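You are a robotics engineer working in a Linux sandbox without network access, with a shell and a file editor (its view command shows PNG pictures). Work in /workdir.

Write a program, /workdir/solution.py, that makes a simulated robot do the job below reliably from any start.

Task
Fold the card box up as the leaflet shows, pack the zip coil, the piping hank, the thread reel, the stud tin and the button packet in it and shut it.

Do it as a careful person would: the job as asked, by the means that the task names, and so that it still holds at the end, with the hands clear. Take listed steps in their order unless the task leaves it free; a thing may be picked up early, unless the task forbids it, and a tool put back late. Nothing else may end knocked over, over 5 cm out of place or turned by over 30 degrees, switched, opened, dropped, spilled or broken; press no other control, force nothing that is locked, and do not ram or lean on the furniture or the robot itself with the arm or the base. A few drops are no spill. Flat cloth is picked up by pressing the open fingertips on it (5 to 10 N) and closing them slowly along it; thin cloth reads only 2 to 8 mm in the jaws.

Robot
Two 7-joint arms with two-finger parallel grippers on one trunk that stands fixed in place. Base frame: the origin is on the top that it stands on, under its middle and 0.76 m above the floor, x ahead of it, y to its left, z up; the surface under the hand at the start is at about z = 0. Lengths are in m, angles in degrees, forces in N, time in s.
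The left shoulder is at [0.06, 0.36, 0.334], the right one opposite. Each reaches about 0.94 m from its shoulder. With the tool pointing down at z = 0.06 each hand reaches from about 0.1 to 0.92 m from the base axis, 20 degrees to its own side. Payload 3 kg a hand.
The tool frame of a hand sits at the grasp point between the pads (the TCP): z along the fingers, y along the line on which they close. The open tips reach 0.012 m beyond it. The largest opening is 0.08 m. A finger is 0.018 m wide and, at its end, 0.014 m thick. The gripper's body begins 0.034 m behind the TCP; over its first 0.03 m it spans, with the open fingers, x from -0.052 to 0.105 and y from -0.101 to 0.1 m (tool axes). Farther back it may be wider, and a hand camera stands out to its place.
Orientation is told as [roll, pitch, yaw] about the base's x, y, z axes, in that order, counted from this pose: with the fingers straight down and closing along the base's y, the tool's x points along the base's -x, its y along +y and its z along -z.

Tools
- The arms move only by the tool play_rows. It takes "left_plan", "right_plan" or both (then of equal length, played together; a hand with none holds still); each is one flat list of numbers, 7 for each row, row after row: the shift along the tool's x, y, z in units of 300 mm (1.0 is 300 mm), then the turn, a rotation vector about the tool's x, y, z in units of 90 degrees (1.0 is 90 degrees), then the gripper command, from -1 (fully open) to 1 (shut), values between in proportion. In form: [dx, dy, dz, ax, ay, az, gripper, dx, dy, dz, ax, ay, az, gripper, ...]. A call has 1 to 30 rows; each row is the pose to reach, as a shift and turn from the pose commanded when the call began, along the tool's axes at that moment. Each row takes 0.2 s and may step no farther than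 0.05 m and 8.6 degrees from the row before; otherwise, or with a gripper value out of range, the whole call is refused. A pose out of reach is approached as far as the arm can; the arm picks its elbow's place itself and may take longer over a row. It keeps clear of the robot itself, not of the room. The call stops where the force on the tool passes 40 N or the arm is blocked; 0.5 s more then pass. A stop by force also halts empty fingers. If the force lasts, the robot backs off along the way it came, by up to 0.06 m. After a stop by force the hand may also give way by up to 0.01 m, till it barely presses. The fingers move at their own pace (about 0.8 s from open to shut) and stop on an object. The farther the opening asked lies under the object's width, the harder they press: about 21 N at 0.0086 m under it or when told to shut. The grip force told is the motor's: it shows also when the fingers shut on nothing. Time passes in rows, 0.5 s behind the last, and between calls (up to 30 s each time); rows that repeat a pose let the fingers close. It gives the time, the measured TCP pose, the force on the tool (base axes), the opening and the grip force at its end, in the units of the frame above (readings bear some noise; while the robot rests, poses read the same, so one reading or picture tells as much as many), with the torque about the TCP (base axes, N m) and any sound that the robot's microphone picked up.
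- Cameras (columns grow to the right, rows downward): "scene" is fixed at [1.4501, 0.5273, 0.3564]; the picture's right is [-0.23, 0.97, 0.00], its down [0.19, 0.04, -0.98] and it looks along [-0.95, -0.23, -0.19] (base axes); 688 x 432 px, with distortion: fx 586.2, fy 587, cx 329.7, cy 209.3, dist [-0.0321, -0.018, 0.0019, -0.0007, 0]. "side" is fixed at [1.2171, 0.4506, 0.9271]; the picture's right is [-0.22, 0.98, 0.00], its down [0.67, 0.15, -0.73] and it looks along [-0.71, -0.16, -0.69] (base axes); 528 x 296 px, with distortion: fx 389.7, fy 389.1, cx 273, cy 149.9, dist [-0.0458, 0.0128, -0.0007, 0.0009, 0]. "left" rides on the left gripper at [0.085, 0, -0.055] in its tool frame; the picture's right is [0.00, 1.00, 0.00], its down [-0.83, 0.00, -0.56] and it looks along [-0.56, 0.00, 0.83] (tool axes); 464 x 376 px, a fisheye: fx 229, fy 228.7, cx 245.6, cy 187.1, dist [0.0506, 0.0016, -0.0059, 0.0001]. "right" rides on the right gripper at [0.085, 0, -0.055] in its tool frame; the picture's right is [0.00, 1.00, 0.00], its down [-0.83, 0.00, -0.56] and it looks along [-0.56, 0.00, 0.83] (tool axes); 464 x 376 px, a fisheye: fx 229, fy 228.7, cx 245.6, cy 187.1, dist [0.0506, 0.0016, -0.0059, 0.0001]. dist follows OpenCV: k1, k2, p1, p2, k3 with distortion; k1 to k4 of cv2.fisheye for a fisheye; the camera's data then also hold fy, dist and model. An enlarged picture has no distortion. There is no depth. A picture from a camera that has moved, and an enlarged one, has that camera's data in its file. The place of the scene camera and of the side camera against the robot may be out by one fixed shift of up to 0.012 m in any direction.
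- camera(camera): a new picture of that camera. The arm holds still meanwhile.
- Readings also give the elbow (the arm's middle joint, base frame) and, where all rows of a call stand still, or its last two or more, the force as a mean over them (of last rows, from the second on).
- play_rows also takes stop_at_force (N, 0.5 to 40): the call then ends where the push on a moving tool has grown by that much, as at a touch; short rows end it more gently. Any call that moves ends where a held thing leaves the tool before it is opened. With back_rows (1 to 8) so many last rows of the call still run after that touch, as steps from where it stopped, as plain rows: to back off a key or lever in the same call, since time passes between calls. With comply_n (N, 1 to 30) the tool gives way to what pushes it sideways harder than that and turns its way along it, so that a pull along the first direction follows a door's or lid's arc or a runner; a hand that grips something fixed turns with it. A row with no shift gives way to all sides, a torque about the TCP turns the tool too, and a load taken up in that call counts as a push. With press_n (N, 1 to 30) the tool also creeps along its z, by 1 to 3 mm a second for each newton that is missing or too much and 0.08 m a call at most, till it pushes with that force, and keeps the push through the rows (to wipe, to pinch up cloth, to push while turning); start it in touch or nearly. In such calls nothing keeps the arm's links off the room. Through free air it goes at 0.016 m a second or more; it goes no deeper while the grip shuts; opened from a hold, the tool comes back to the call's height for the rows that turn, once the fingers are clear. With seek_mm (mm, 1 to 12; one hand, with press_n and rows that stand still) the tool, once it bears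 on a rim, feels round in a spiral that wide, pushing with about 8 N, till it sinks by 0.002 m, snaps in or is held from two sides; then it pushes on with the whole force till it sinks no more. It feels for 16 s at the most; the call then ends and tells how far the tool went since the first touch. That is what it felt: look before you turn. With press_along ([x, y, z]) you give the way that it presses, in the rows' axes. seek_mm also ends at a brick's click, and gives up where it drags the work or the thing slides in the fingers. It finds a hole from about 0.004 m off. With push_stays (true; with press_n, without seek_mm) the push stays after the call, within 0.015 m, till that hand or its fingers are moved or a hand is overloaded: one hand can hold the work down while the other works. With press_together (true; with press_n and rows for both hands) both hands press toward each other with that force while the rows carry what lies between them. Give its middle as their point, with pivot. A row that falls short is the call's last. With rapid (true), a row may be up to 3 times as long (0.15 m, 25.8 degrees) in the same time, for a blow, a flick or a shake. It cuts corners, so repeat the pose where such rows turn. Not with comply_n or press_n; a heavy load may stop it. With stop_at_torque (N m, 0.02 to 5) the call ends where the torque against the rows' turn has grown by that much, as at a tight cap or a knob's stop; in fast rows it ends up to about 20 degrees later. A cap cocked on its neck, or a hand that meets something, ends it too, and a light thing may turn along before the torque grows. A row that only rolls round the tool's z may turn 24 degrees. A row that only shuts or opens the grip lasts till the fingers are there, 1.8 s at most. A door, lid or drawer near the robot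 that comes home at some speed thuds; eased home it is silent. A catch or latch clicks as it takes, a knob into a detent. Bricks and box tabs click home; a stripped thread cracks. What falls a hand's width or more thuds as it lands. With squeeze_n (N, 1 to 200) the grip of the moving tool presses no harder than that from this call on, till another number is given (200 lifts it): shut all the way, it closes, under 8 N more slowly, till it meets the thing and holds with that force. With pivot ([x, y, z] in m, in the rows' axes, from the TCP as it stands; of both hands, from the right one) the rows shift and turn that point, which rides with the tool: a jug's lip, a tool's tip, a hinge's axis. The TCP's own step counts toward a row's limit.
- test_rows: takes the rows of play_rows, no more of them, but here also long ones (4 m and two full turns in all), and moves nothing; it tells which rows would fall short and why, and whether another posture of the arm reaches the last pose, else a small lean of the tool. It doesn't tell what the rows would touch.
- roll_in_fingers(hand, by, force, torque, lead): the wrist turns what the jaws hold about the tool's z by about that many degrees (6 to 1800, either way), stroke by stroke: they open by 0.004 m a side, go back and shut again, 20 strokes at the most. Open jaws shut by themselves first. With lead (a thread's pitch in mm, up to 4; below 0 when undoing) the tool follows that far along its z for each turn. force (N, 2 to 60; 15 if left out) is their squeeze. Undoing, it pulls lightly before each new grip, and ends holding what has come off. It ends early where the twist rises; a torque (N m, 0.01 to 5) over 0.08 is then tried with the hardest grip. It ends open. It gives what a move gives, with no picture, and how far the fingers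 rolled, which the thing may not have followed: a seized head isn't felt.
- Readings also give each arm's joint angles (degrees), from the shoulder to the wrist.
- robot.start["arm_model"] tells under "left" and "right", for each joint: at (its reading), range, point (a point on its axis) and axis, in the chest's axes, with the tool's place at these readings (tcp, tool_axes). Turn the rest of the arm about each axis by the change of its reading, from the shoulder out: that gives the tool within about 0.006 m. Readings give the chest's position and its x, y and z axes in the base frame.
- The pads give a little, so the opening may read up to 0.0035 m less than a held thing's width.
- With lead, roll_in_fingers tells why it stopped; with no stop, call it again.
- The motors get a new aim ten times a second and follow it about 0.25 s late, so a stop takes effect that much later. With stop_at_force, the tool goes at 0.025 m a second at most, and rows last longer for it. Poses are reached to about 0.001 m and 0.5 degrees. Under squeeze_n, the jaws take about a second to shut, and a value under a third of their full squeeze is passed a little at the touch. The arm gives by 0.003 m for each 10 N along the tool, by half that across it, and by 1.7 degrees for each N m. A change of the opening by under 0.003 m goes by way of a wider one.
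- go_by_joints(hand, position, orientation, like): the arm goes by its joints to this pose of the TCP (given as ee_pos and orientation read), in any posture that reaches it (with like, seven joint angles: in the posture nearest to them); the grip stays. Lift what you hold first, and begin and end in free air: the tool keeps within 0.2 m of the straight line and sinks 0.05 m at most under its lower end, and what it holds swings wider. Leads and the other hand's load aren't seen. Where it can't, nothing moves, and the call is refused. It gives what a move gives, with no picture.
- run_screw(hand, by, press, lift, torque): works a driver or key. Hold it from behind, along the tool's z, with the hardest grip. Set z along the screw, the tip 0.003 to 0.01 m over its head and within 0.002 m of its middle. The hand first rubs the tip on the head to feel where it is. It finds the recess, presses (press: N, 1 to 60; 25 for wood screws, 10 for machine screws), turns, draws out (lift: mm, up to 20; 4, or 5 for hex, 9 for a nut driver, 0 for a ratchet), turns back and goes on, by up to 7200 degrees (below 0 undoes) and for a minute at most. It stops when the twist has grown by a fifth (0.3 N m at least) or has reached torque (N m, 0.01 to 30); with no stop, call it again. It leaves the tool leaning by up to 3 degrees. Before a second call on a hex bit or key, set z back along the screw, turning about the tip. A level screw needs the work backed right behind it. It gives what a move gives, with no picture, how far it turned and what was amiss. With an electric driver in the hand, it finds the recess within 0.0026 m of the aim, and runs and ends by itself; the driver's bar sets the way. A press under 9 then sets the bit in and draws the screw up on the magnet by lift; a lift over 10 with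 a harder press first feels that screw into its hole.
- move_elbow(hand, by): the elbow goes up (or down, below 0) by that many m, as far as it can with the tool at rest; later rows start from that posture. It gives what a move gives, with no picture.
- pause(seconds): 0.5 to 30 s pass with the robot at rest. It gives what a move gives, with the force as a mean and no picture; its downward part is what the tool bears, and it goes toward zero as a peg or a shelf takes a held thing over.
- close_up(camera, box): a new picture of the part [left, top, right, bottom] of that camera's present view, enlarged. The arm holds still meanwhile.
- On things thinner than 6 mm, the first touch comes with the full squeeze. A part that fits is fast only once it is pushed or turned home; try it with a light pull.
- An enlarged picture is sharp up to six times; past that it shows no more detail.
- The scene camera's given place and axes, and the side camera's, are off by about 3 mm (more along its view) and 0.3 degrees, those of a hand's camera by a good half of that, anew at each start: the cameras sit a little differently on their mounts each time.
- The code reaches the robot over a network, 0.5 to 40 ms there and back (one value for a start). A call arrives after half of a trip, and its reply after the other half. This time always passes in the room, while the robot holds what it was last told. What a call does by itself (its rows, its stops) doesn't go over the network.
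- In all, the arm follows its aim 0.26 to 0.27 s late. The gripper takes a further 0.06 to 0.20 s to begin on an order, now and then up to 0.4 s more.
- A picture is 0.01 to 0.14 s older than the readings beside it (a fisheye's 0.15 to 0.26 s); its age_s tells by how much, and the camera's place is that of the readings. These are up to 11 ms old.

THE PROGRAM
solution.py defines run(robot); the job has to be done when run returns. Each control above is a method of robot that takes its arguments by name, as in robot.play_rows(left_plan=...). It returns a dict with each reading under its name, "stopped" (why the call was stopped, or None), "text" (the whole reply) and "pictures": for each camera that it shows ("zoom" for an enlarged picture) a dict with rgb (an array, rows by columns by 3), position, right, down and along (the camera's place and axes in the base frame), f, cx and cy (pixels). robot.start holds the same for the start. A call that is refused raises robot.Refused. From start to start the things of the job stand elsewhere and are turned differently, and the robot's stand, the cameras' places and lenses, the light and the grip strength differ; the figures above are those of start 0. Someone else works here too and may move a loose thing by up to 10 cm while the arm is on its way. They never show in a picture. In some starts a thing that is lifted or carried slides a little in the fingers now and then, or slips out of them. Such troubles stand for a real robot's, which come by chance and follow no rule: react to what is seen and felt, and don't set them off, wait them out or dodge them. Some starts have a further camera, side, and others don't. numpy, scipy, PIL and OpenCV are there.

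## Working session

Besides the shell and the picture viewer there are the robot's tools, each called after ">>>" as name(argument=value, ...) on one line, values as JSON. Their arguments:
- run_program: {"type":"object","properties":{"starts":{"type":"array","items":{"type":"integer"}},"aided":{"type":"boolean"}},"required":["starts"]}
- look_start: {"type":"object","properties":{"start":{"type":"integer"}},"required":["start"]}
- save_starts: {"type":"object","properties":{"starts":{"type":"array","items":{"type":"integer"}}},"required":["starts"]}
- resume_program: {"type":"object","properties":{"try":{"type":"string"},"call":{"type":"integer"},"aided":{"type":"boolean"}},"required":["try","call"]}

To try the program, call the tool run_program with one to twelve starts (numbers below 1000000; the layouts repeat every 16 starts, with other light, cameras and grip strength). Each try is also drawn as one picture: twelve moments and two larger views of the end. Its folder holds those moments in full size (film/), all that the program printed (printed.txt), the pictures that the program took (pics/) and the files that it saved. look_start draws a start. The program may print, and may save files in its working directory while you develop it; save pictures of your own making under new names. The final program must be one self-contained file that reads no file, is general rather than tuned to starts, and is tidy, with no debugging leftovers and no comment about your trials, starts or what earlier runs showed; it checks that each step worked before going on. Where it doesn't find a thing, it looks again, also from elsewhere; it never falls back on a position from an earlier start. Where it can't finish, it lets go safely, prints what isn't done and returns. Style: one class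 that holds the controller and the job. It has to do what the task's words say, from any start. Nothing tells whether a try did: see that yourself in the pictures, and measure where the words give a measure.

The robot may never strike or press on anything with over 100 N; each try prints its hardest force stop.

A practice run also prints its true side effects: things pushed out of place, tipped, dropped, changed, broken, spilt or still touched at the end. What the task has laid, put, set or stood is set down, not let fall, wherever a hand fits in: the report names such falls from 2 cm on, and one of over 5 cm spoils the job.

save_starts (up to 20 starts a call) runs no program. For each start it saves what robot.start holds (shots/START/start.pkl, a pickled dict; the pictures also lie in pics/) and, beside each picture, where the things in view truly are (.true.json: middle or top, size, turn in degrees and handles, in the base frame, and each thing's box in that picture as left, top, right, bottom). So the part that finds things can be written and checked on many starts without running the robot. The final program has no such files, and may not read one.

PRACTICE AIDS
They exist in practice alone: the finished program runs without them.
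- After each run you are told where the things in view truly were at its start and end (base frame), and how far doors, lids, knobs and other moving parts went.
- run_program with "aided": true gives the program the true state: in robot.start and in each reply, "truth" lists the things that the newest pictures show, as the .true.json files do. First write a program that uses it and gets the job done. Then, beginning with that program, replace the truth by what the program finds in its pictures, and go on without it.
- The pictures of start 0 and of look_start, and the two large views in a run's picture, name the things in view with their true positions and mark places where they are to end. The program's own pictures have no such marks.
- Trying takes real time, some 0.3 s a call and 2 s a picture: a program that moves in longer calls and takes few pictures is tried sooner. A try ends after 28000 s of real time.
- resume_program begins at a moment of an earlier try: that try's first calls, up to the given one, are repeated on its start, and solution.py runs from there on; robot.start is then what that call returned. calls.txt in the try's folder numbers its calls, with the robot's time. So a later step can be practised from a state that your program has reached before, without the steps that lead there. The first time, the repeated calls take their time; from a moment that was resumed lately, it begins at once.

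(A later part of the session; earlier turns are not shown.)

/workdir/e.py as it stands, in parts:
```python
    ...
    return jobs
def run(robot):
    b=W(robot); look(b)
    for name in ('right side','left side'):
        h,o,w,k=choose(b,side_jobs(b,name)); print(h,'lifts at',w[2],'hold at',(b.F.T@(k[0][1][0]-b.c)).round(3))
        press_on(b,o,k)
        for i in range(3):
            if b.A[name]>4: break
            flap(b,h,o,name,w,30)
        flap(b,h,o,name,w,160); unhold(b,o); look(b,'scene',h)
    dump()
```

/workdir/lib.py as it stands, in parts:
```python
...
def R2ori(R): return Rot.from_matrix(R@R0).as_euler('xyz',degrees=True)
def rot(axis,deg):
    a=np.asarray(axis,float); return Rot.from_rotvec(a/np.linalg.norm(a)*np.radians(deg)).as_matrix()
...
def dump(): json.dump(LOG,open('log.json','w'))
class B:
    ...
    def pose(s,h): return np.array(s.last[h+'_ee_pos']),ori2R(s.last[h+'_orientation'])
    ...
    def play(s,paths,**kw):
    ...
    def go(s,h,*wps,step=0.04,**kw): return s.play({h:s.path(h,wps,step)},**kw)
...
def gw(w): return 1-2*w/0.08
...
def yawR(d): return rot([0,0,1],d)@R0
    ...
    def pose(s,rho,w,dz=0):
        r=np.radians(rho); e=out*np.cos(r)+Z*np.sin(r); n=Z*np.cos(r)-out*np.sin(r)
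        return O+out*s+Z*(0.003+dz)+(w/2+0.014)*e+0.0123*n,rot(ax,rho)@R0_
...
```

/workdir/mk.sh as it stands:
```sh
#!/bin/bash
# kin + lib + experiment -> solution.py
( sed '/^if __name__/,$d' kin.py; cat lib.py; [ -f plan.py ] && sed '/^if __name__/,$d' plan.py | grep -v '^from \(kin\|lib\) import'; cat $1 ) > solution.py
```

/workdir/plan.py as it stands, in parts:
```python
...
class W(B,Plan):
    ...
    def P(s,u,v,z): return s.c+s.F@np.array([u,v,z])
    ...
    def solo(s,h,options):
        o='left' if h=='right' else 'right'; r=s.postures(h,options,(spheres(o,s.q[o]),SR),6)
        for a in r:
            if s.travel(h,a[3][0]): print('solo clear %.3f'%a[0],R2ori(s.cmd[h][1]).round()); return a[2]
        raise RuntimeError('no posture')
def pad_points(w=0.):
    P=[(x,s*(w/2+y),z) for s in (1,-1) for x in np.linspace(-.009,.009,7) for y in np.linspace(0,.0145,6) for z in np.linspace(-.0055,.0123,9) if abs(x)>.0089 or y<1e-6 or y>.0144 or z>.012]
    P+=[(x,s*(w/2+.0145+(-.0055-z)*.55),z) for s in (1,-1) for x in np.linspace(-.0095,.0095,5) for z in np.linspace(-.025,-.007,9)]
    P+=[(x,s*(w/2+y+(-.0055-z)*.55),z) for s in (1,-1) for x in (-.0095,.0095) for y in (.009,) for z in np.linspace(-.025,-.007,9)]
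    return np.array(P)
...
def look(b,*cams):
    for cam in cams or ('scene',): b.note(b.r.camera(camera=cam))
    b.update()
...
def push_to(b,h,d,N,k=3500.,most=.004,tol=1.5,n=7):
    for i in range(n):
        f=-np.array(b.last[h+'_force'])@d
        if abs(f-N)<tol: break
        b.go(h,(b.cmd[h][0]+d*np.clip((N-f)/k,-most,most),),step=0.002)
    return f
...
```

>>> run_program(starts=[0], aided=true)

```text
start 0: the program ran to its end; ended at 91 s after 65 calls; force stops 1, the hardest at 47 N; side effects: none; picture: runs/033_start0/film.png
truly, at the start (base frame, m): card box middle [0.252, 0.255, 0.002], turned 87.0 degrees; zip coil middle [0.609, 0.349, 0.017], turned 171.0 degrees; card box inside top [0.251, 0.255, 0.003], turned 87.0 degrees; piping hank middle [0.595, 0.26, 0.016], turned 171.0 degrees; thread reel middle [0.528, 0.322, 0.018], turned 171.0 degrees; stud tin middle [0.512, 0.213, 0.015], turned 171.0 degrees; button packet middle [0.58, 0.166, 0.016], turned 171.0 degrees; card box right front ear middle [0.371, 0.377, 0.002], turned to -0.0 degrees (shut 90.0, open 0.0); card box right side middle [0.258, 0.383, 0.002], turned to 0.0 degrees (shut 90.0, open 0.0); card box left front ear middle [0.359, 0.122, 0.002], turned to -0.0 degrees (shut 90.0, open 0.0); card box inner wall middle [0.425, 0.247, 0.002], turned to -0.0 degrees (shut 90.0, open 0.0); card box wall top middle [0.395, 0.248, 0.002], turned to -0.0 degrees (shut 90.0, open 0.0); card box front wall middle [0.366, 0.249, 0.002], turned to -0.0 degrees (shut 90.0, open 0.0); leaflet middle [0.301, -0.117, 0.133], turned 172.0 degrees; notions tray middle [0.559, 0.266, 0.006], turned 171.0 degrees; card box right back ear middle [0.146,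 0.388, 0.002], turned to 0.0 degrees (shut 90.0, open 0.0)
truly, at the end (base frame, m): card box middle [0.251, 0.245, 0.002], turned 85.0 degrees; zip coil middle [0.609, 0.349, 0.017], turned 171.0 degrees; card box inside top [0.25, 0.245, 0.003], turned 85.0 degrees; piping hank middle [0.595, 0.26, 0.016], turned 171.0 degrees; thread reel middle [0.528, 0.322, 0.018], turned 171.0 degrees; stud tin middle [0.512, 0.213, 0.015], turned 171.0 degrees; button packet middle [0.58, 0.166, 0.016], turned 171.0 degrees; card box left side middle [0.241, 0.138, 0.027], turned to 75.6 degrees (shut 90.0, open 0.0); card box right side middle [0.263, 0.371, 0.012], turned to 23.6 degrees (shut 90.0, open 0.0); card box left front ear middle [0.351, 0.12, 0.025], turned to -15.0 degrees (shut 90.0, open 0.0); card box left back ear middle [0.129, 0.141, 0.025], turned to -15.0 degrees (shut 90.0, open 0.0); card box right back ear middle [0.151, 0.381, 0.012], turned to -1.2 degrees (shut 90.0, open 0.0); card box right front ear middle [0.375, 0.36, 0.012], turned to 0.1 degrees (shut 90.0, open 0.0); card box back wall middle [0.138, 0.256, 0.002], turned to 0.0 degrees (shut 90.0, open 0.0); card box front wall middle [0.364, 0.235, 0.002], turned to 0.0 degrees (shut 90.0, open 0.0); card box wall top middle [0.394, 0.232, 0.002], turned to -0.0 degrees (shut 90.0, open 0.0)
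truly, parts that move: card box right front ear turns from 90 (shut) to 0 (open) degrees: -0 at the start, -0 to 0.1 on the way, 0.1 at the end; card box right side turns from 90 (shut) to 0 (open) degrees: 0 at the start, -0.1 to 54.4 on the way, 23.6 at the end; card box left front ear turns from 90 (shut) to 0 (open) degrees: -0 at the start, -29.3 to -0 on the way, -15 at the end; card box inner wall turns from 90 (shut) to 0 (open) degrees: -0 at the start, -0 to -0 on the way, -0 at the end; card box wall top turns from 90 (shut) to 0 (open) degrees: -0 at the start, -0 to -0 on the way, -0 at the end; card box front wall turns from 90 (shut) to 0 (open) degrees: -0 at the start, -0 to -0 on the way, 0 at the end; card box right back ear turns from 90 (shut) to 0 (open) degrees: 0 at the start, -6.1 to 0 on the way, -1.2 at the end; card box back wall turns from 90 (shut) to 0 (open) degrees: -0 at the start, -0 to 0.1 on the way, 0 at the end
stage clear 0.005 {'left': [-15.0, 0.0, -93.0], 'right': [-0.0, 0.0, 42.0]} 0.5s
left lifts at 0.06499999999999999 hold at [ 0.065 -0.07   0.015]
   off -2.5 tip z -0.2
   in F [-1.3 12.1  0.1] H [-1.6 -6.5 22.4] now 0.3 box [253. 256.] 87.0
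   plan 15 F [ 0.8  9.9 -1.6] H [-2.7 -8.  22.8] now 15.3 box [254. 257.] 87.0
   plan 30 F [-0.   9.7  0.5] H [-1.6 -6.2 22.7] now 32.1 box [253. 256.] 87.0
   off F [ 0.2  0.7 -0.5] H [-1.9 -8.  21.7] now 10.3 box [253. 256.] 87.0
   off -1.0 tip z 0.1
   in F [-1.5  8.   0.6] H [-1.7 -5.9 22.6] now 10.9 box [254. 256.] 87.0
   plan 37 F [-1.1  9.   1.7] H [-1.4 -6.6 21.6] now 38.4 box [254. 257.] 87.0
   plan 68 F [-1.6 38.2  2.1] H [ -4.3 -14.5  24.2] now 54.4 box [253. 255.] 86.0
STOP stopped in row 2 (left hand): the force on the tool passed its limit at 47 N (the readings
   plan 116 F [-0.3 -0.6 -0.2] H [ 0.4  0.3 -0.9] now 23.6 box [250. 243.] 85.0
   off F [-1.1  0.9  0.7] H [0.2 0.5 0.9] now 23.6 box [250. 243.] 85.0
stage clear -0.002 {'left': [-0.0, 35.0, 40.0], 'right': [-8.0, -0.0, 85.0]} 0.6s
right lifts at -0.0 hold at [-0.     0.07   0.018]
   off -6.2 tip z -0.3
   in F [  3.3 -12.    2. ] H [-3.4  1.8 28.1] now 0.0 box [250. 244.] 85.0
   plan 15 F [ -0.1 -14.3  -1. ] H [-4.2  6.  26.7] now 13.2 box [251. 245.] 85.0
   plan 30 F [  0.9 -15.3   5.4] H [-4.6  7.2 27.8] now 31.6 box [251. 245.] 85.0
   off F [ 0.1 -0.3  0.3] H [-4.3  5.8 28.5] now 10.0 box [251. 245.] 85.0
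   off -3.3 tip z -0.7
   in F [-2.9 -7.4  4.6] H [-3.3  3.7 27.6] now 9.7 box [251. 245.] 85.0
   plan 37 F [  0.4 -12.4   3.3] H [-3.4  5.5 27.5] now 35.4 box [251. 245.] 85.0
   plan 68 F [ 0.2 -5.3  3.5] H [-3.2  4.9 27.6] now 68.8 box [251. 246.] 85.0
   plan 116 F [-0.  -5.6 -2. ] H [-3.2  4.3 27.5] now 111.6 box [251. 246.] 85.0
   plan 160 F [ -1.5 -13.   16.3] H [-2.8  4.7 26.6] now 148.2 box [251. 246.] 85.0
   off F [ 0.7  1.4 -0.7] H [-2.9  5.2 26.4] now 75.7 box [251. 246.] 85.0
```

View /workdir/start0/pics/000_side.png

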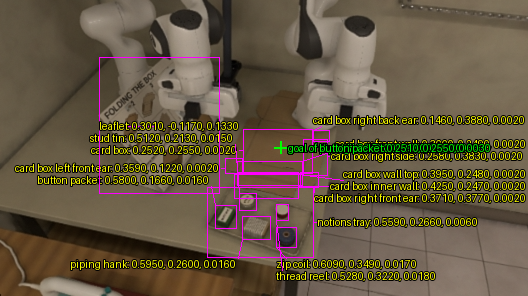

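```bash
cd /workdir; ls runs/033_start0 runs/033_start0/pics runs/033_start0/film; cat mont.py; cat runs/033_start0/calls.txt | head -40
```

```text
runs/033_start0:
calls.txt
film
film.png
log.json
pics
printed.txt
solution.py

runs/033_start0/film:
00_0s.png
01_10s.png
02_15s.png
03_27s.png
04_33s.png
05_42s.png
06_53s.png
07_66s.png
08_71s.png
09_83s.png
10_89s.png
11_91s.png

runs/033_start0/pics:
000_left.json
000_left.png
000_right.json
000_right.png
000_scene.json
000_scene.png
000_side.json
000_side.png
001_scene.json
001_scene.png
013_left.json
013_left.png
015_left.json
015_left.png
017_left.json
017_left.png
020_left.json
020_left.png
023_left.json
023_left.png
026_left.json
026_left.png
028_left.json
028_left.png
030_left.json
030_left.png
033_left.json
033_left.png
035_scene.json
035_scene.png
036_left.json
036_left.png
050_right.json
050_right.png
052_right.json
052_right.png
055_right.json
055_right.png
057_right.json
057_right.png
063_right.json
063_right.png
065_right.json
065_right.png
068_right.json
068_right.png
070_right.json
070_right.png
072_right.json
072_right.png
075_right.json
075_right.png
077_scene.json
077_scene.png
078_right.json
078_right.png
import sys,glob
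from PIL import Image,ImageDraw
def mont(fs,out,cols=3,scale=1.0):
    ims=[Image.open(f).convert('RGB') for f in fs]
    ims=[m.resize((int(m.width*scale),int(m.height*scale)),Image.LANCZOS) for m in ims]
    w=max(m.width for m in ims);h=max(m.height for m in ims)
    W=Image.new('RGB',(w*cols,h*((len(ims)+cols-1)//cols)))
    for i,m in enumerate(ims):
        ImageDraw.Draw(m).text((3,3),fs[i].split('/')[-1][:-4],fill=(255,255,0))
        W.paste(m,((i%cols)*w,(i//cols)*h))
    W.save(out)
if __name__=='__main__':
    mont(sys.argv[3:],'w/m.png',int(sys.argv[1]),float(sys.argv[2]))
1 0.1 s camera
2 9.9 s go_by_joints
3 11.6 s go_by_joints
4 15.3 s play_rows
5 16.9 s play_rows
6 18.2 s play_rows
7 19.9 s play_rows
8 21.7 s play_rows
9 23.1 s play_rows
10 23.1 s camera
11 24.6 s play_rows
12 24.6 s camera
13 26.2 s play_rows
14 26.2 s camera
15 27.3 s play_rows
16 27.3 s camera
17 29.2 s play_rows
18 31.0 s play_rows
19 31.0 s camera
20 33.4 s play_rows
21 33.4 s camera
22 35.6 s play_rows
23 35.6 s camera
24 36.4 s play_rows
25 36.4 s camera
26 39.6 s play_rows
27 39.6 s camera
28 41.5 s play_rows
29 41.5 s camera
30 41.5 s camera
31 53.1 s go_by_joints
32 54.5 s go_by_joints
33 56.0 s go_by_joints
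34 58.9 s play_rows
35 60.5 s play_rows
36 62.2 s play_rows
37 63.9 s play_rows
38 65.8 s play_rows
39 67.0 s play_rows
40 67.9 s play_rows
```

View /workdir/runs/033_start0/film.png

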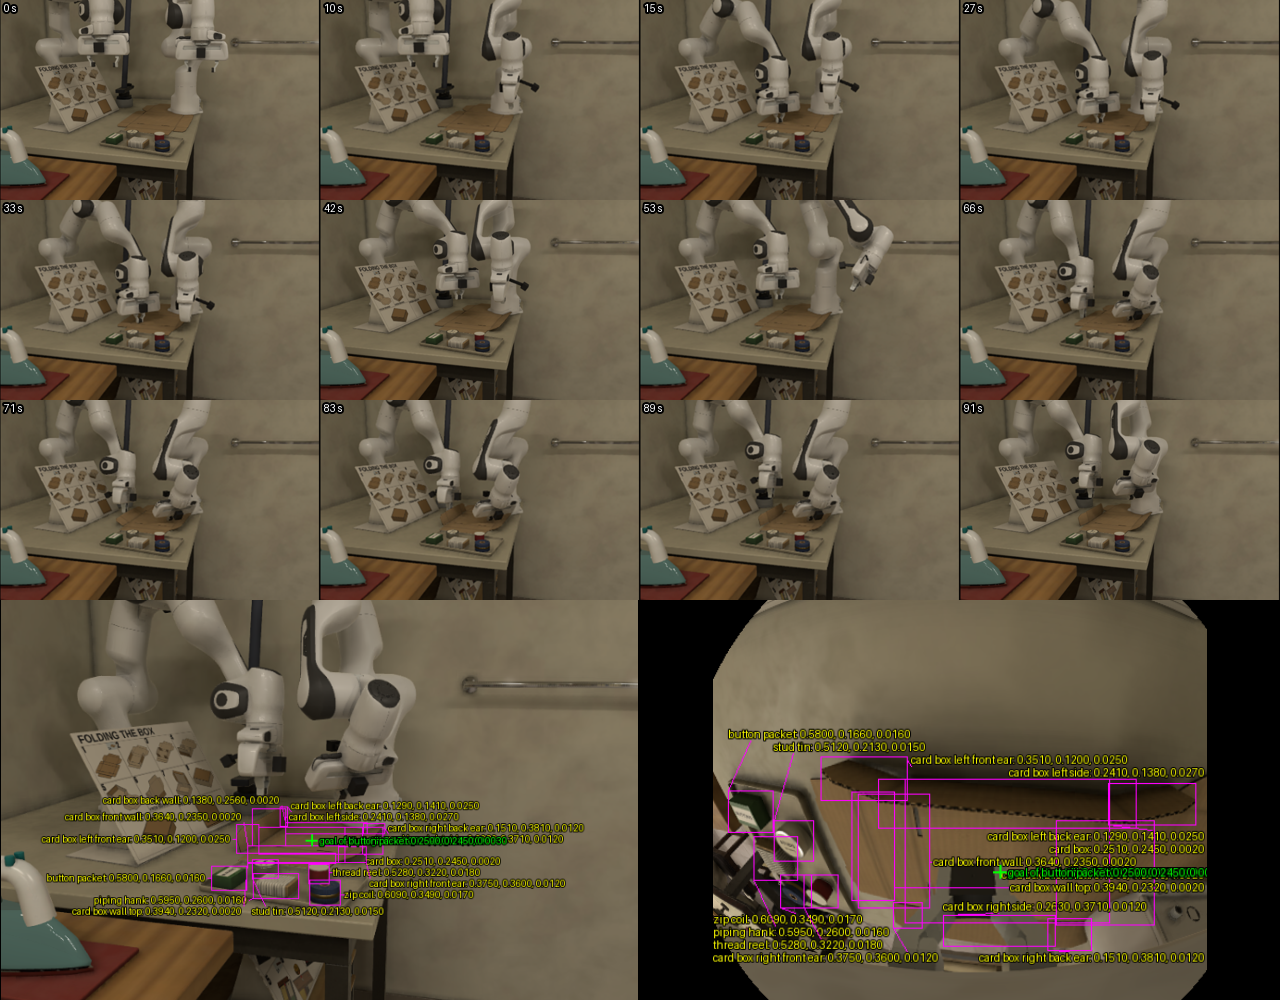

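```bash
cd /workdir; P=runs/033_start0/pics; python3 mont.py 2 1.4 $P/026_left.png $P/028_left.png $P/078_right.png $P/072_right.png
```

```text
(no output)
```

View /workdir/w/m.png

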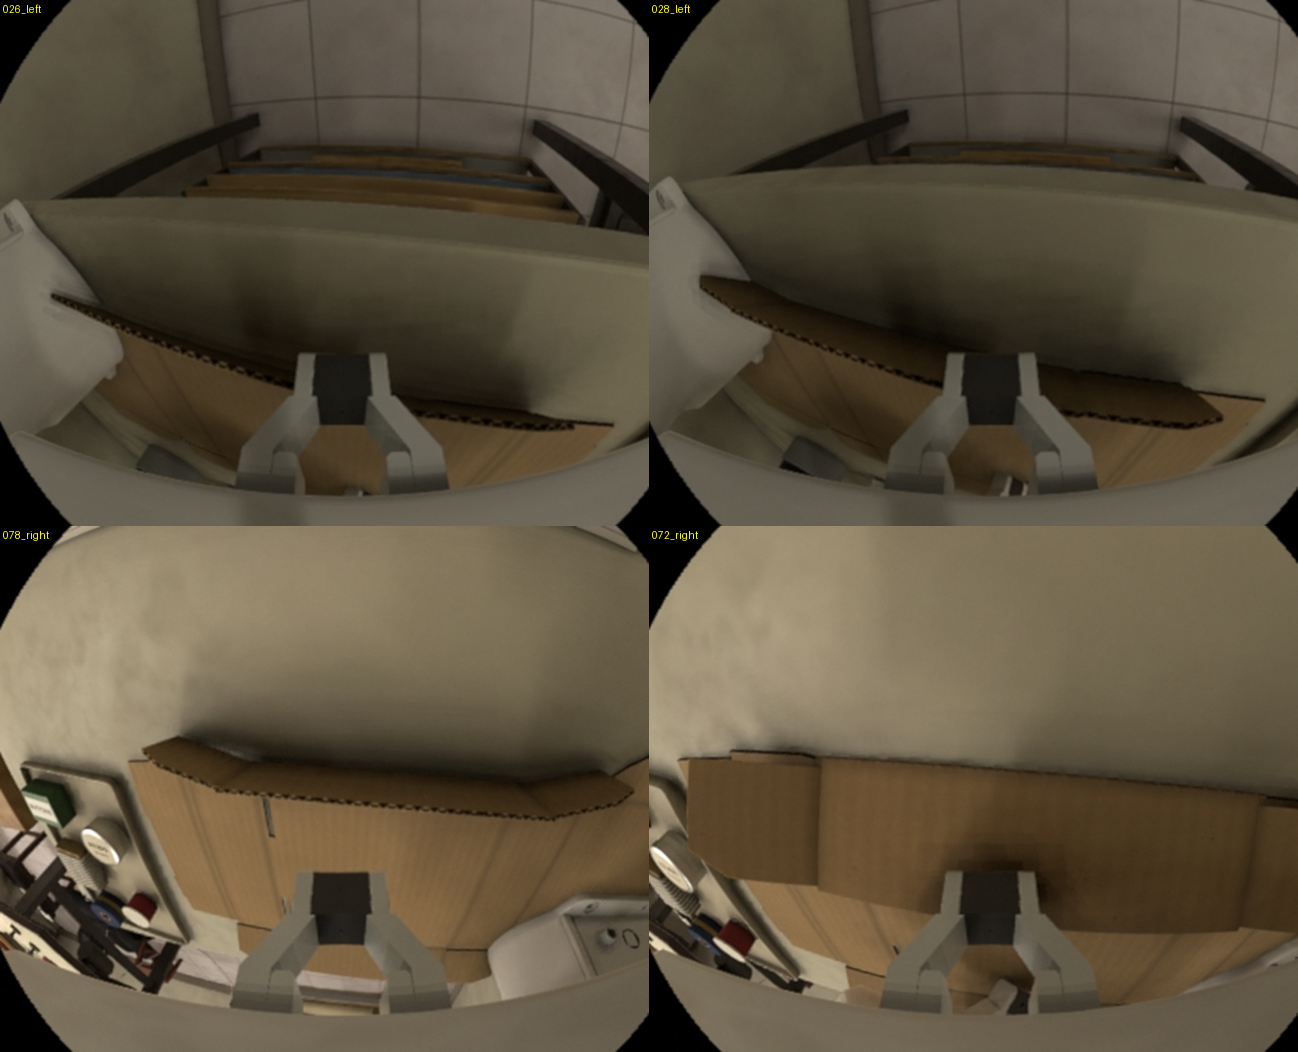

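```bash
cd /workdir; cat lay.py; cat fake.py; sed -n 62,100p plan.py
```

```text
import json,glob,pickle,numpy as np,cv2
from PIL import Image
def truth(i):
    T={}
    for f in glob.glob(f'shots/{i}/pics/*.true.json'):
        for t in json.load(open(f))['things']: T[t['name']]=t
    return T
def rect(u0,u1,v0,v1): return [(u0,v0),(u1,v0),(u1,v1),(u0,v1)]
POL=[rect(-86.5,86.5,-101.5,101.5),rect(86.5,139.5,-103,103),rect(139.5,146.5,-99,99),rect(146.5,197.5,-98,98),rect(-139.5,-86.5,-103,103),rect(-307,-139.5,-97.5,97.5),[(-307,-93),(-307,93),(-353,82),(-353,-82)]]
for s in(1,-1):
    POL+=[rect(-83.5,83.5,s*101.5,s*154.5),[(-146,s*97.5),(-299,s*97.5),(-281,s*143.5),(-195,s*143.5)]]
    for e in(1,-1): POL.append([(e*83.5,s*104.5),(e*143,s*104.5),(e*143,s*143),(e*124,s*153),(e*83.5,s*153)])
if __name__=='__main__':
  ims=[]
  for i in range(16):
    T=truth(i); im=np.full((440,440,3),255,np.uint8); S=400
    px=lambda x,y:(int(220-(y-0.1)*S),int(440-(x+0.25)*S))
    b=T['card box']; a=np.radians(b['yaw']-90); c=b['centre']
    for P in POL:
        q=[px(c[0]+(u*np.cos(a)-v*np.sin(a))/1e3,c[1]+(u*np.sin(a)+v*np.cos(a))/1e3) for u,v in P]
        cv2.polylines(im,[np.array(q)],True,(180,100,0),1)
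    for n,col in(('leaflet',(0,0,255)),('notions tray',(0,150,0)),('piping hank',(100,100,100)),('button packet',(0,100,0)),('zip coil',(0,0,150)),('stud tin',(100,100,100)),('thread reel',(200,0,0))):
        if n not in T: continue
        t=T[n]; a=np.radians(t['yaw']); c=t['centre']; w,h=t['size'][:2]
        q=[px(c[0]+u*np.cos(a)-v*np.sin(a),c[1]+u*np.sin(a)+v*np.cos(a)) for u,v in rect(-w/2,w/2,-h/2,h/2)]
        cv2.polylines(im,[np.array(q)],True,col,1)
    for y in(0.36,-0.36): cv2.circle(im,px(0.06,y),int(0.08*S),(0,0,0),1)
    cv2.circle(im,px(0,0),int(0.045*S),(0,0,0),1)
    cv2.line(im,px(-0.25,0.44),px(0.72,0.44),(200,200,200));cv2.line(im,px(0.72,-0.4),px(0.72,0.44),(200,200,200))
    cv2.putText(im,str(i),(5,20),0,0.6,(0,0,0),1); cv2.rectangle(im,(0,0),(439,439),(0,0,0))
    ims.append(im)
    print(i,b['centre'][:2],b['yaw']-90,'tray',T.get('notions tray',{}).get('centre'),T.get('notions tray',{}).get('yaw'),'leaf',T.get('leaflet',{}).get('centre'),T.get('leaflet',{}).get('yaw'),[n for n in T if not n.startswith(('card','zip','pip','thread','stud','button','leaf','notions'))])
  Image.fromarray(np.vstack([np.hstack(ims[k*4:k*4+4]) for k in range(4)])).save('w/lay.png')
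import pickle,json,glob,numpy as np
import kin
from lib import ori2R,R2ori,Rot
class Fake:
    class Refused(Exception): pass
    def __init__(s,i):
        s.start=pickle.load(open(f'shots/{i}/start.pkl','rb')); T={}
        for f in glob.glob(f'shots/{i}/pics/*.true.json'):
            for t in json.load(open(f))['things']: T[t['name']]=t
        s.start['truth']=list(T.values()); s.st={k:v for k,v in s.start.items() if k!='truth'}; s.st['stopped']=None; s.st['text']=''
    def go_by_joints(s,hand,position,orientation,like):
        s.st.update({hand+'_ee_pos':position,hand+'_orientation':orientation,hand+'_joint angles':like}); return dict(s.st)
    def play_rows(s,**k):
        for h in ('left','right'):
            if h+'_plan' not in k: continue
            rows=np.array(k[h+'_plan']).reshape(-1,7); assert 0<len(rows)<=30
            d=np.diff(np.vstack([np.zeros(7),rows]),axis=0); assert np.linalg.norm(d[:,:3],axis=1).max()*.3<=.05 and np.linalg.norm(d[:,3:6],axis=1).max()*90<=8.6,'step too long'
            p=np.array(s.st[h+'_ee_pos']); R=ori2R(s.st[h+'_orientation']); q=kin.a2q(h,s.st[h+'_joint angles'])
            for r in rows:
                P=p+R@r[:3]*.3; Q=R@Rot.from_rotvec(r[3:6]*np.pi/2).as_matrix(); q,e=kin.follow(h,q,P,Q)
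            if e>.002: print('FAKE out of reach',h,e)
            s.st.update({h+'_ee_pos':P.round(4).tolist(),h+'_orientation':R2ori(Q).round(2).tolist(),h+'_joint angles':kin.q2a(h,q),h+'_grip_width':(1-rows[-1,6])*.04})
        return dict(s.st)
    def camera(s,**k): return dict(s.st)
    close_up=pause=camera
if __name__=='__main__':
    import sys,solution
    solution.run(Fake(int(sys.argv[1])))
            T=frames(h,Q); z=T[:,:7,:3,2]; E=T[:,7]; J=np.concatenate([np.cross(z,E[:,None,:3,3]-T[:,:7,:3,3]),z],2)
            D=R@E[:,:3,:3].transpose(0,2,1); e=np.c_[p-E[:,:3,3],.5*np.stack([D[:,2,1]-D[:,1,2],D[:,0,2]-D[:,2,0],D[:,1,0]-D[:,0,1]],1)]
            Q=Q+(J@np.linalg.solve(J.transpose(0,2,1)@J+1e-4*np.eye(6),e[...,None]))[...,0]
        return Q,np.abs(e).max(1)
    def postures(s,h,options,other=None,keep=60):
        """options: (poses, merit); returns [(score, option index, joint path, spheres)]"""
        lo,hi=lims(h); Q=[]; I=[]
        for i,(poses,*_) in enumerate(options):
            q=ik_all(h,*poses[0][:2],step=5.); q=q[(np.abs(q[:,2])<2.2)&(np.abs(q[:,4])<2.4)&(np.abs(q[:,0])<2.2)]; Q.append(q); I+=[i]*len(q)
        if not I: return []
        Q=np.vstack(Q); I=np.array(I); P=np.array([[w[0] for w in o[0]] for o in options]); R=np.array([[w[1] for w in o[0]] for o in options])
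        sc=np.full(len(Q),.035); path=np.zeros((len(Q),0,7))
        for k in range(P.shape[1]):
            if k: Q,e=s.follow(h,Q,P[I,k],R[I,k]); sc=np.where(e>.003,-1,sc)
            S=spheres(h,Q); sc=np.minimum(sc,s.fixed(h,S)); m=np.minimum(Q-lo,hi-Q); m[:,3]=np.minimum(m[:,3]*2,-.6-Q[:,3])
            sc=np.minimum(sc,(m.min(1)-.06)*.15)
            if other is not None: sc=np.minimum(sc,s.gap(S,SR,other[0],other[1]))
            path=np.concatenate([path,Q[:,None]],1); ok=sc>-.012; Q,I,sc,path=Q[ok],I[ok],sc[ok],path[ok]
            if not len(Q): return []
        merit=np.array([o[1] for o in options])[I]-.002*np.abs(path[:,0,2])-.002*np.abs(path[:,0,4])-.0015*np.abs(path[:,0]-s.q[h]).sum(1)
        out=[]
        for j in np.argsort(-(sc+merit)):
            if all(np.abs(path[j,0]-o[3][0]).max()>.3 for o in out): out.append((sc[j],merit[j],I[j],path[j]))
            if len(out)>=keep: break
        return out
    def trunk(s,h): return BASE[h]+np.array([[0,0,.17],[0,0,.25],[0,0,.333]]),np.full(3,.06)
    def pair(s,optL,optR):
        A=s.postures('left',optL,s.trunk('right'),40); Bb=s.postures('right',optR,s.trunk('left'),40)
        if not A or not Bb: return None
        SA=spheres('left',np.array([a[3] for a in A])); SB=spheres('right',np.array([a[3] for a in Bb])); best=None
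        for i in np.argsort([-a[0]-a[1] for a in A]):
            a=A[i]
            if best is not None and a[0]+a[1]+max(x[1] for x in Bb)<best[0]: break
            g=s.gap(SA[i][None,:,None],SR,SB[:,None],SR).min((1,2)); cl=np.minimum(np.minimum(g,a[0]),[x[0] for x in Bb])
            v=cl+a[1]+np.array([x[1] for x in Bb])+np.minimum(cl,0)*5; j=v.argmax()
            if best is None or v[j]>best[0]: best=(v[j],cl[j],a,Bb[j])
        return best
    def free(s,h,Q,qo):
        T=frames(h,Q); S=np.einsum('...nij,nj->...ni',T[...,LK,:3,:],SP); o='left' if h=='right' else 'right'
```

View /workdir/w/lay.png

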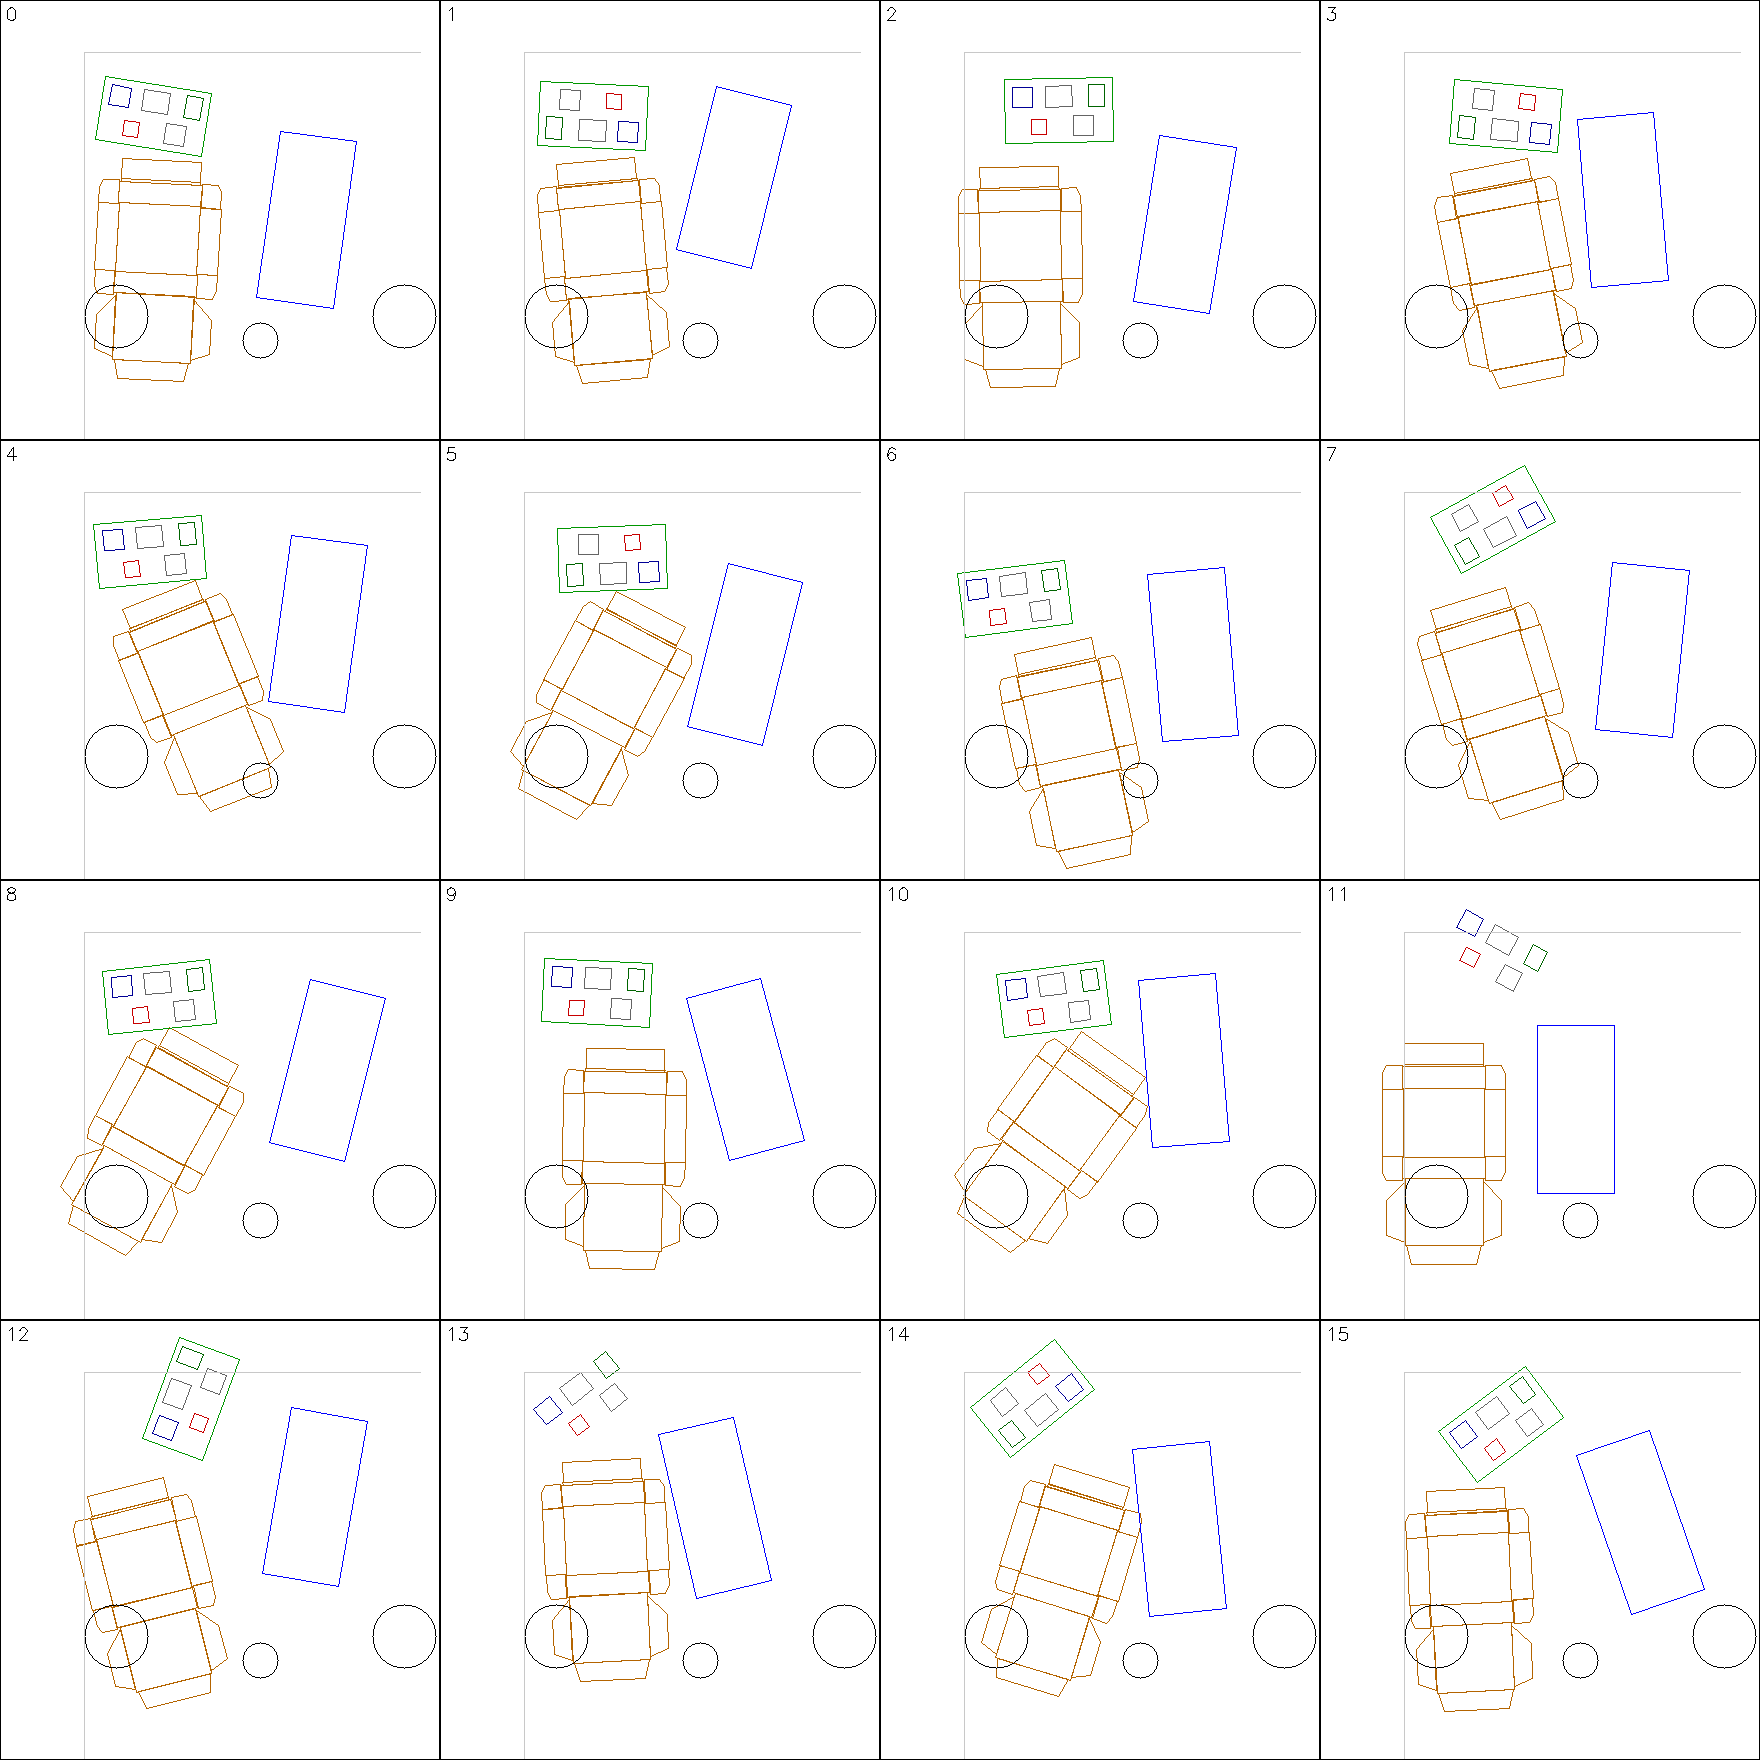

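```bash
cd /workdir; cp e.py e_flap.py; python3 - <<'E'
s=open('e.py').read()
s=s[:s.index('def run(robot)')]
s+='''def run(robot):
    b=W(robot); look(b); h='left'
    def rep(tag):
        look(b,h); print(tag,'F',(b.F.T@b.last[h+'_force']).round(1),'box',(b.c[:2]*1e3).round(1),b.T['card box']['yaw'],'tcp',(b.F.T@(b.pose(h)[0]-b.c)*1e3).round(1),b.last[h+'_grip_width'])
    first=True
    for pitch,u,N,sg in ((0,.10,5,1),(20,.10,5,-1),(40,.10,5,1),(40,.10,10,-1),(40,.0808,6,1)):
        R=b.F@yawR(0)@rot([0,1,0],-pitch); X=pad_points(.079)@R.T; k=X[:,2]<X[:,2].min()+.0003; low=X[k].mean(0); low[2]=X[:,2].min()
        p=b.P(u,0,.003)-low; print('R',R2ori(R).round())
        if first: b.solo(h,[([(p+Z*.06,R),(p,R)],0)]); first=False
        b.go(h,(p+Z*.02,R,gw(.079)),(p+Z*.002,None,None,.005),(p,None,None,.001)); push_to(b,h,-Z,N,3000,.002,1); rep('pitch %d pressed'%pitch)
        if u<.09: b.go(h,(None,None,gw(.066)),squeeze_n=10); b.play({h:[(*b.cmd[h],gw(.066))]*5}); rep('closed')
        b.go(h,(b.cmd[h][0]+[0,sg*.02,0],),step=.002); rep(' y20')
        b.go(h,(b.cmd[h][0]+[-sg*.02,0,0],),step=.002); rep(' x20')
        p,R=b.cmd[h]; C=p+low; b.play({h:[(C+rot(Z,a)@(p-C),rot(Z,a)@R,b.g[h]) for a in np.linspace(0,sg*6,7)[1:]]}); rep(' turn6')
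        b.go(h,(b.cmd[h][0]+Z*.02,),step=.005)
    dump()
'''
open('e.py','w').write(s)
E
./mk.sh e.py; python3 fake.py 0 | tail -5
```

```text
FAKE out of reach left 0.10542278190738309
 x20 F [-0.2  0.3 -0.5] box [252. 255.] 87.0 tcp [58.8 19.   4.9] 0.066
FAKE out of reach left 0.0724986558399985
 turn6 F [-0.2  0.3 -0.5] box [252. 255.] 87.0 tcp [58.8 18.9  4.9] 0.066
FAKE out of reach left 0.04826585990020371
```

```bash
cd /workdir; sed -i 's/rot(\[0,1,0\],-pitch)/rot([0,1,0],pitch)/' e.py; ./mk.sh e.py; python3 fake.py 0 | grep -v "^ "
```

```text
R [ 0.  0. -3.]
solo clear 0.027 [-0.  0. -3.]
pitch 0 pressed F [-0.2  0.3 -0.5] box [252. 255.] 87.0 tcp [100.    0.    2.7] 0.079
R [ 0. 20. -3.]
pitch 20 pressed F [-0.2  0.3 -0.5] box [252. 255.] 87.0 tcp [95.8  0.   5.3] 0.079
R [ 0. 40. -3.]
pitch 40 pressed F [-0.2  0.3 -0.5] box [252. 255.] 87.0 tcp [101.   -0.    6.1] 0.079
R [ 0. 40. -3.]
pitch 40 pressed F [-0.2  0.3 -0.5] box [252. 255.] 87.0 tcp [101.   -0.    4.9] 0.079
R [ 0. 40. -3.]
pitch 40 pressed F [-0.2  0.3 -0.5] box [252. 255.] 87.0 tcp [81.8 -0.   4.9] 0.079
closed F [-0.2  0.3 -0.5] box [252. 255.] 87.0 tcp [81.8 -0.   4.9] 0.066
```

>>> run_program(starts=[0], aided=true)

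```text
start 0: the program crashed; ended at 0 s after 2 calls; force stops 0; side effects: none; picture: runs/034_start0/film.png
truly, at the start (base frame, m): card box middle [0.252, 0.255, 0.002], turned 87.0 degrees; zip coil middle [0.609, 0.349, 0.017], turned 171.0 degrees; card box inside top [0.251, 0.255, 0.003], turned 87.0 degrees; piping hank middle [0.595, 0.26, 0.016], turned 171.0 degrees; thread reel middle [0.528, 0.322, 0.018], turned 171.0 degrees; stud tin middle [0.512, 0.213, 0.015], turned 171.0 degrees; button packet middle [0.58, 0.166, 0.016], turned 171.0 degrees; card box right front ear middle [0.371, 0.377, 0.002], turned to -0.0 degrees (shut 90.0, open 0.0); card box right side middle [0.258, 0.383, 0.002], turned to 0.0 degrees (shut 90.0, open 0.0); card box left front ear middle [0.359, 0.122, 0.002], turned to -0.0 degrees (shut 90.0, open 0.0); card box inner wall middle [0.425, 0.247, 0.002], turned to -0.0 degrees (shut 90.0, open 0.0); card box wall top middle [0.395, 0.248, 0.002], turned to -0.0 degrees (shut 90.0, open 0.0); card box front wall middle [0.366, 0.249, 0.002], turned to -0.0 degrees (shut 90.0, open 0.0); leaflet middle [0.301, -0.117, 0.133], turned 172.0 degrees; notions tray middle [0.559, 0.266, 0.006], turned 171.0 degrees; card box right back ear middle [0.146, 0.388, 0.002], turned to 0.0 degrees (shut 90.0, open 0.0)
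truly, at the end (base frame, m): card box middle [0.252, 0.255, 0.002], turned 87.0 degrees; zip coil middle [0.609, 0.349, 0.017], turned 171.0 degrees; card box inside top [0.251, 0.255, 0.003], turned 87.0 degrees; piping hank middle [0.595, 0.26, 0.016], turned 171.0 degrees; thread reel middle [0.528, 0.322, 0.018], turned 171.0 degrees; stud tin middle [0.512, 0.213, 0.015], turned 171.0 degrees; button packet middle [0.58, 0.166, 0.016], turned 171.0 degrees; card box right front ear middle [0.371, 0.377, 0.002], turned to -0.0 degrees (shut 90.0, open 0.0); card box right side middle [0.258, 0.383, 0.002], turned to 0.0 degrees (shut 90.0, open 0.0); card box left front ear middle [0.359, 0.122, 0.002], turned to -0.0 degrees (shut 90.0, open 0.0); card box inner wall middle [0.425, 0.247, 0.002], turned to -0.0 degrees (shut 90.0, open 0.0); card box wall top middle [0.395, 0.248, 0.002], turned to -0.0 degrees (shut 90.0, open 0.0); card box front wall middle [0.366, 0.249, 0.002], turned to -0.0 degrees (shut 90.0, open 0.0); leaflet middle [0.301, -0.117, 0.133], turned 172.0 degrees; notions tray middle [0.559, 0.266, 0.006], turned 171.0 degrees; card box right back ear middle [0.146, 0.388, 0.002], turned to 0.0 degrees (shut 90.0, open 0.0)
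truly, parts that move: card box right front ear turns from 90 (shut) to 0 (open) degrees: -0 at the start, -0 to -0 on the way, -0 at the end; card box right side turns from 90 (shut) to 0 (open) degrees: 0 at the start, 0 to 0 on the way, 0 at the end; card box left front ear turns from 90 (shut) to 0 (open) degrees: -0 at the start, -0 to -0 on the way, -0 at the end; card box inner wall turns from 90 (shut) to 0 (open) degrees: -0 at the start, -0 to -0 on the way, -0 at the end; card box wall top turns from 90 (shut) to 0 (open) degrees: -0 at the start, -0 to -0 on the way, -0 at the end; card box front wall turns from 90 (shut) to 0 (open) degrees: -0 at the start, -0 to -0 on the way, -0 at the end; card box right back ear turns from 90 (shut) to 0 (open) degrees: 0 at the start, 0 to 0 on the way, 0 at the end
R [ 0.  0. -3.]
Traceback (most recent call last):
  File "solution.py", line 499, in run
    if first: b.solo(h,[([(p+Z*.06,R),(p,R)],0)]); first=False
              ~~~~~~^^^^^^^^^^^^^^^^^^^^^^^^^^^^^
  File "solution.py", line 338, in solo
    if s.travel(h,a[3][0]): print('solo clear %.3f'%a[0],R2ori(s.cmd[h][1]).round()); return a[2]
       ~~~~~~~~^^^^^^^^^^^
  File "solution.py", line 316, in travel
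    rep=s.note(s.r.go_by_joints(hand=h,position=list(T[:3,3]),orientation=list(R2ori(T[:3,:3])),like=q2a(h,x))); s.cmd[h]=(T[:3,3],T[:3,:3])
               ~~~~~~~~~~~~~~~~^^^^^^^^^^^^^^^^^^^^^^^^^^^^^^^^^^^^^^^^^^^^^^^^^^^^^^^^^^^^^^^^^^^^^^^^^^^^^^^
Refused: it found no way there; nothing moved
```

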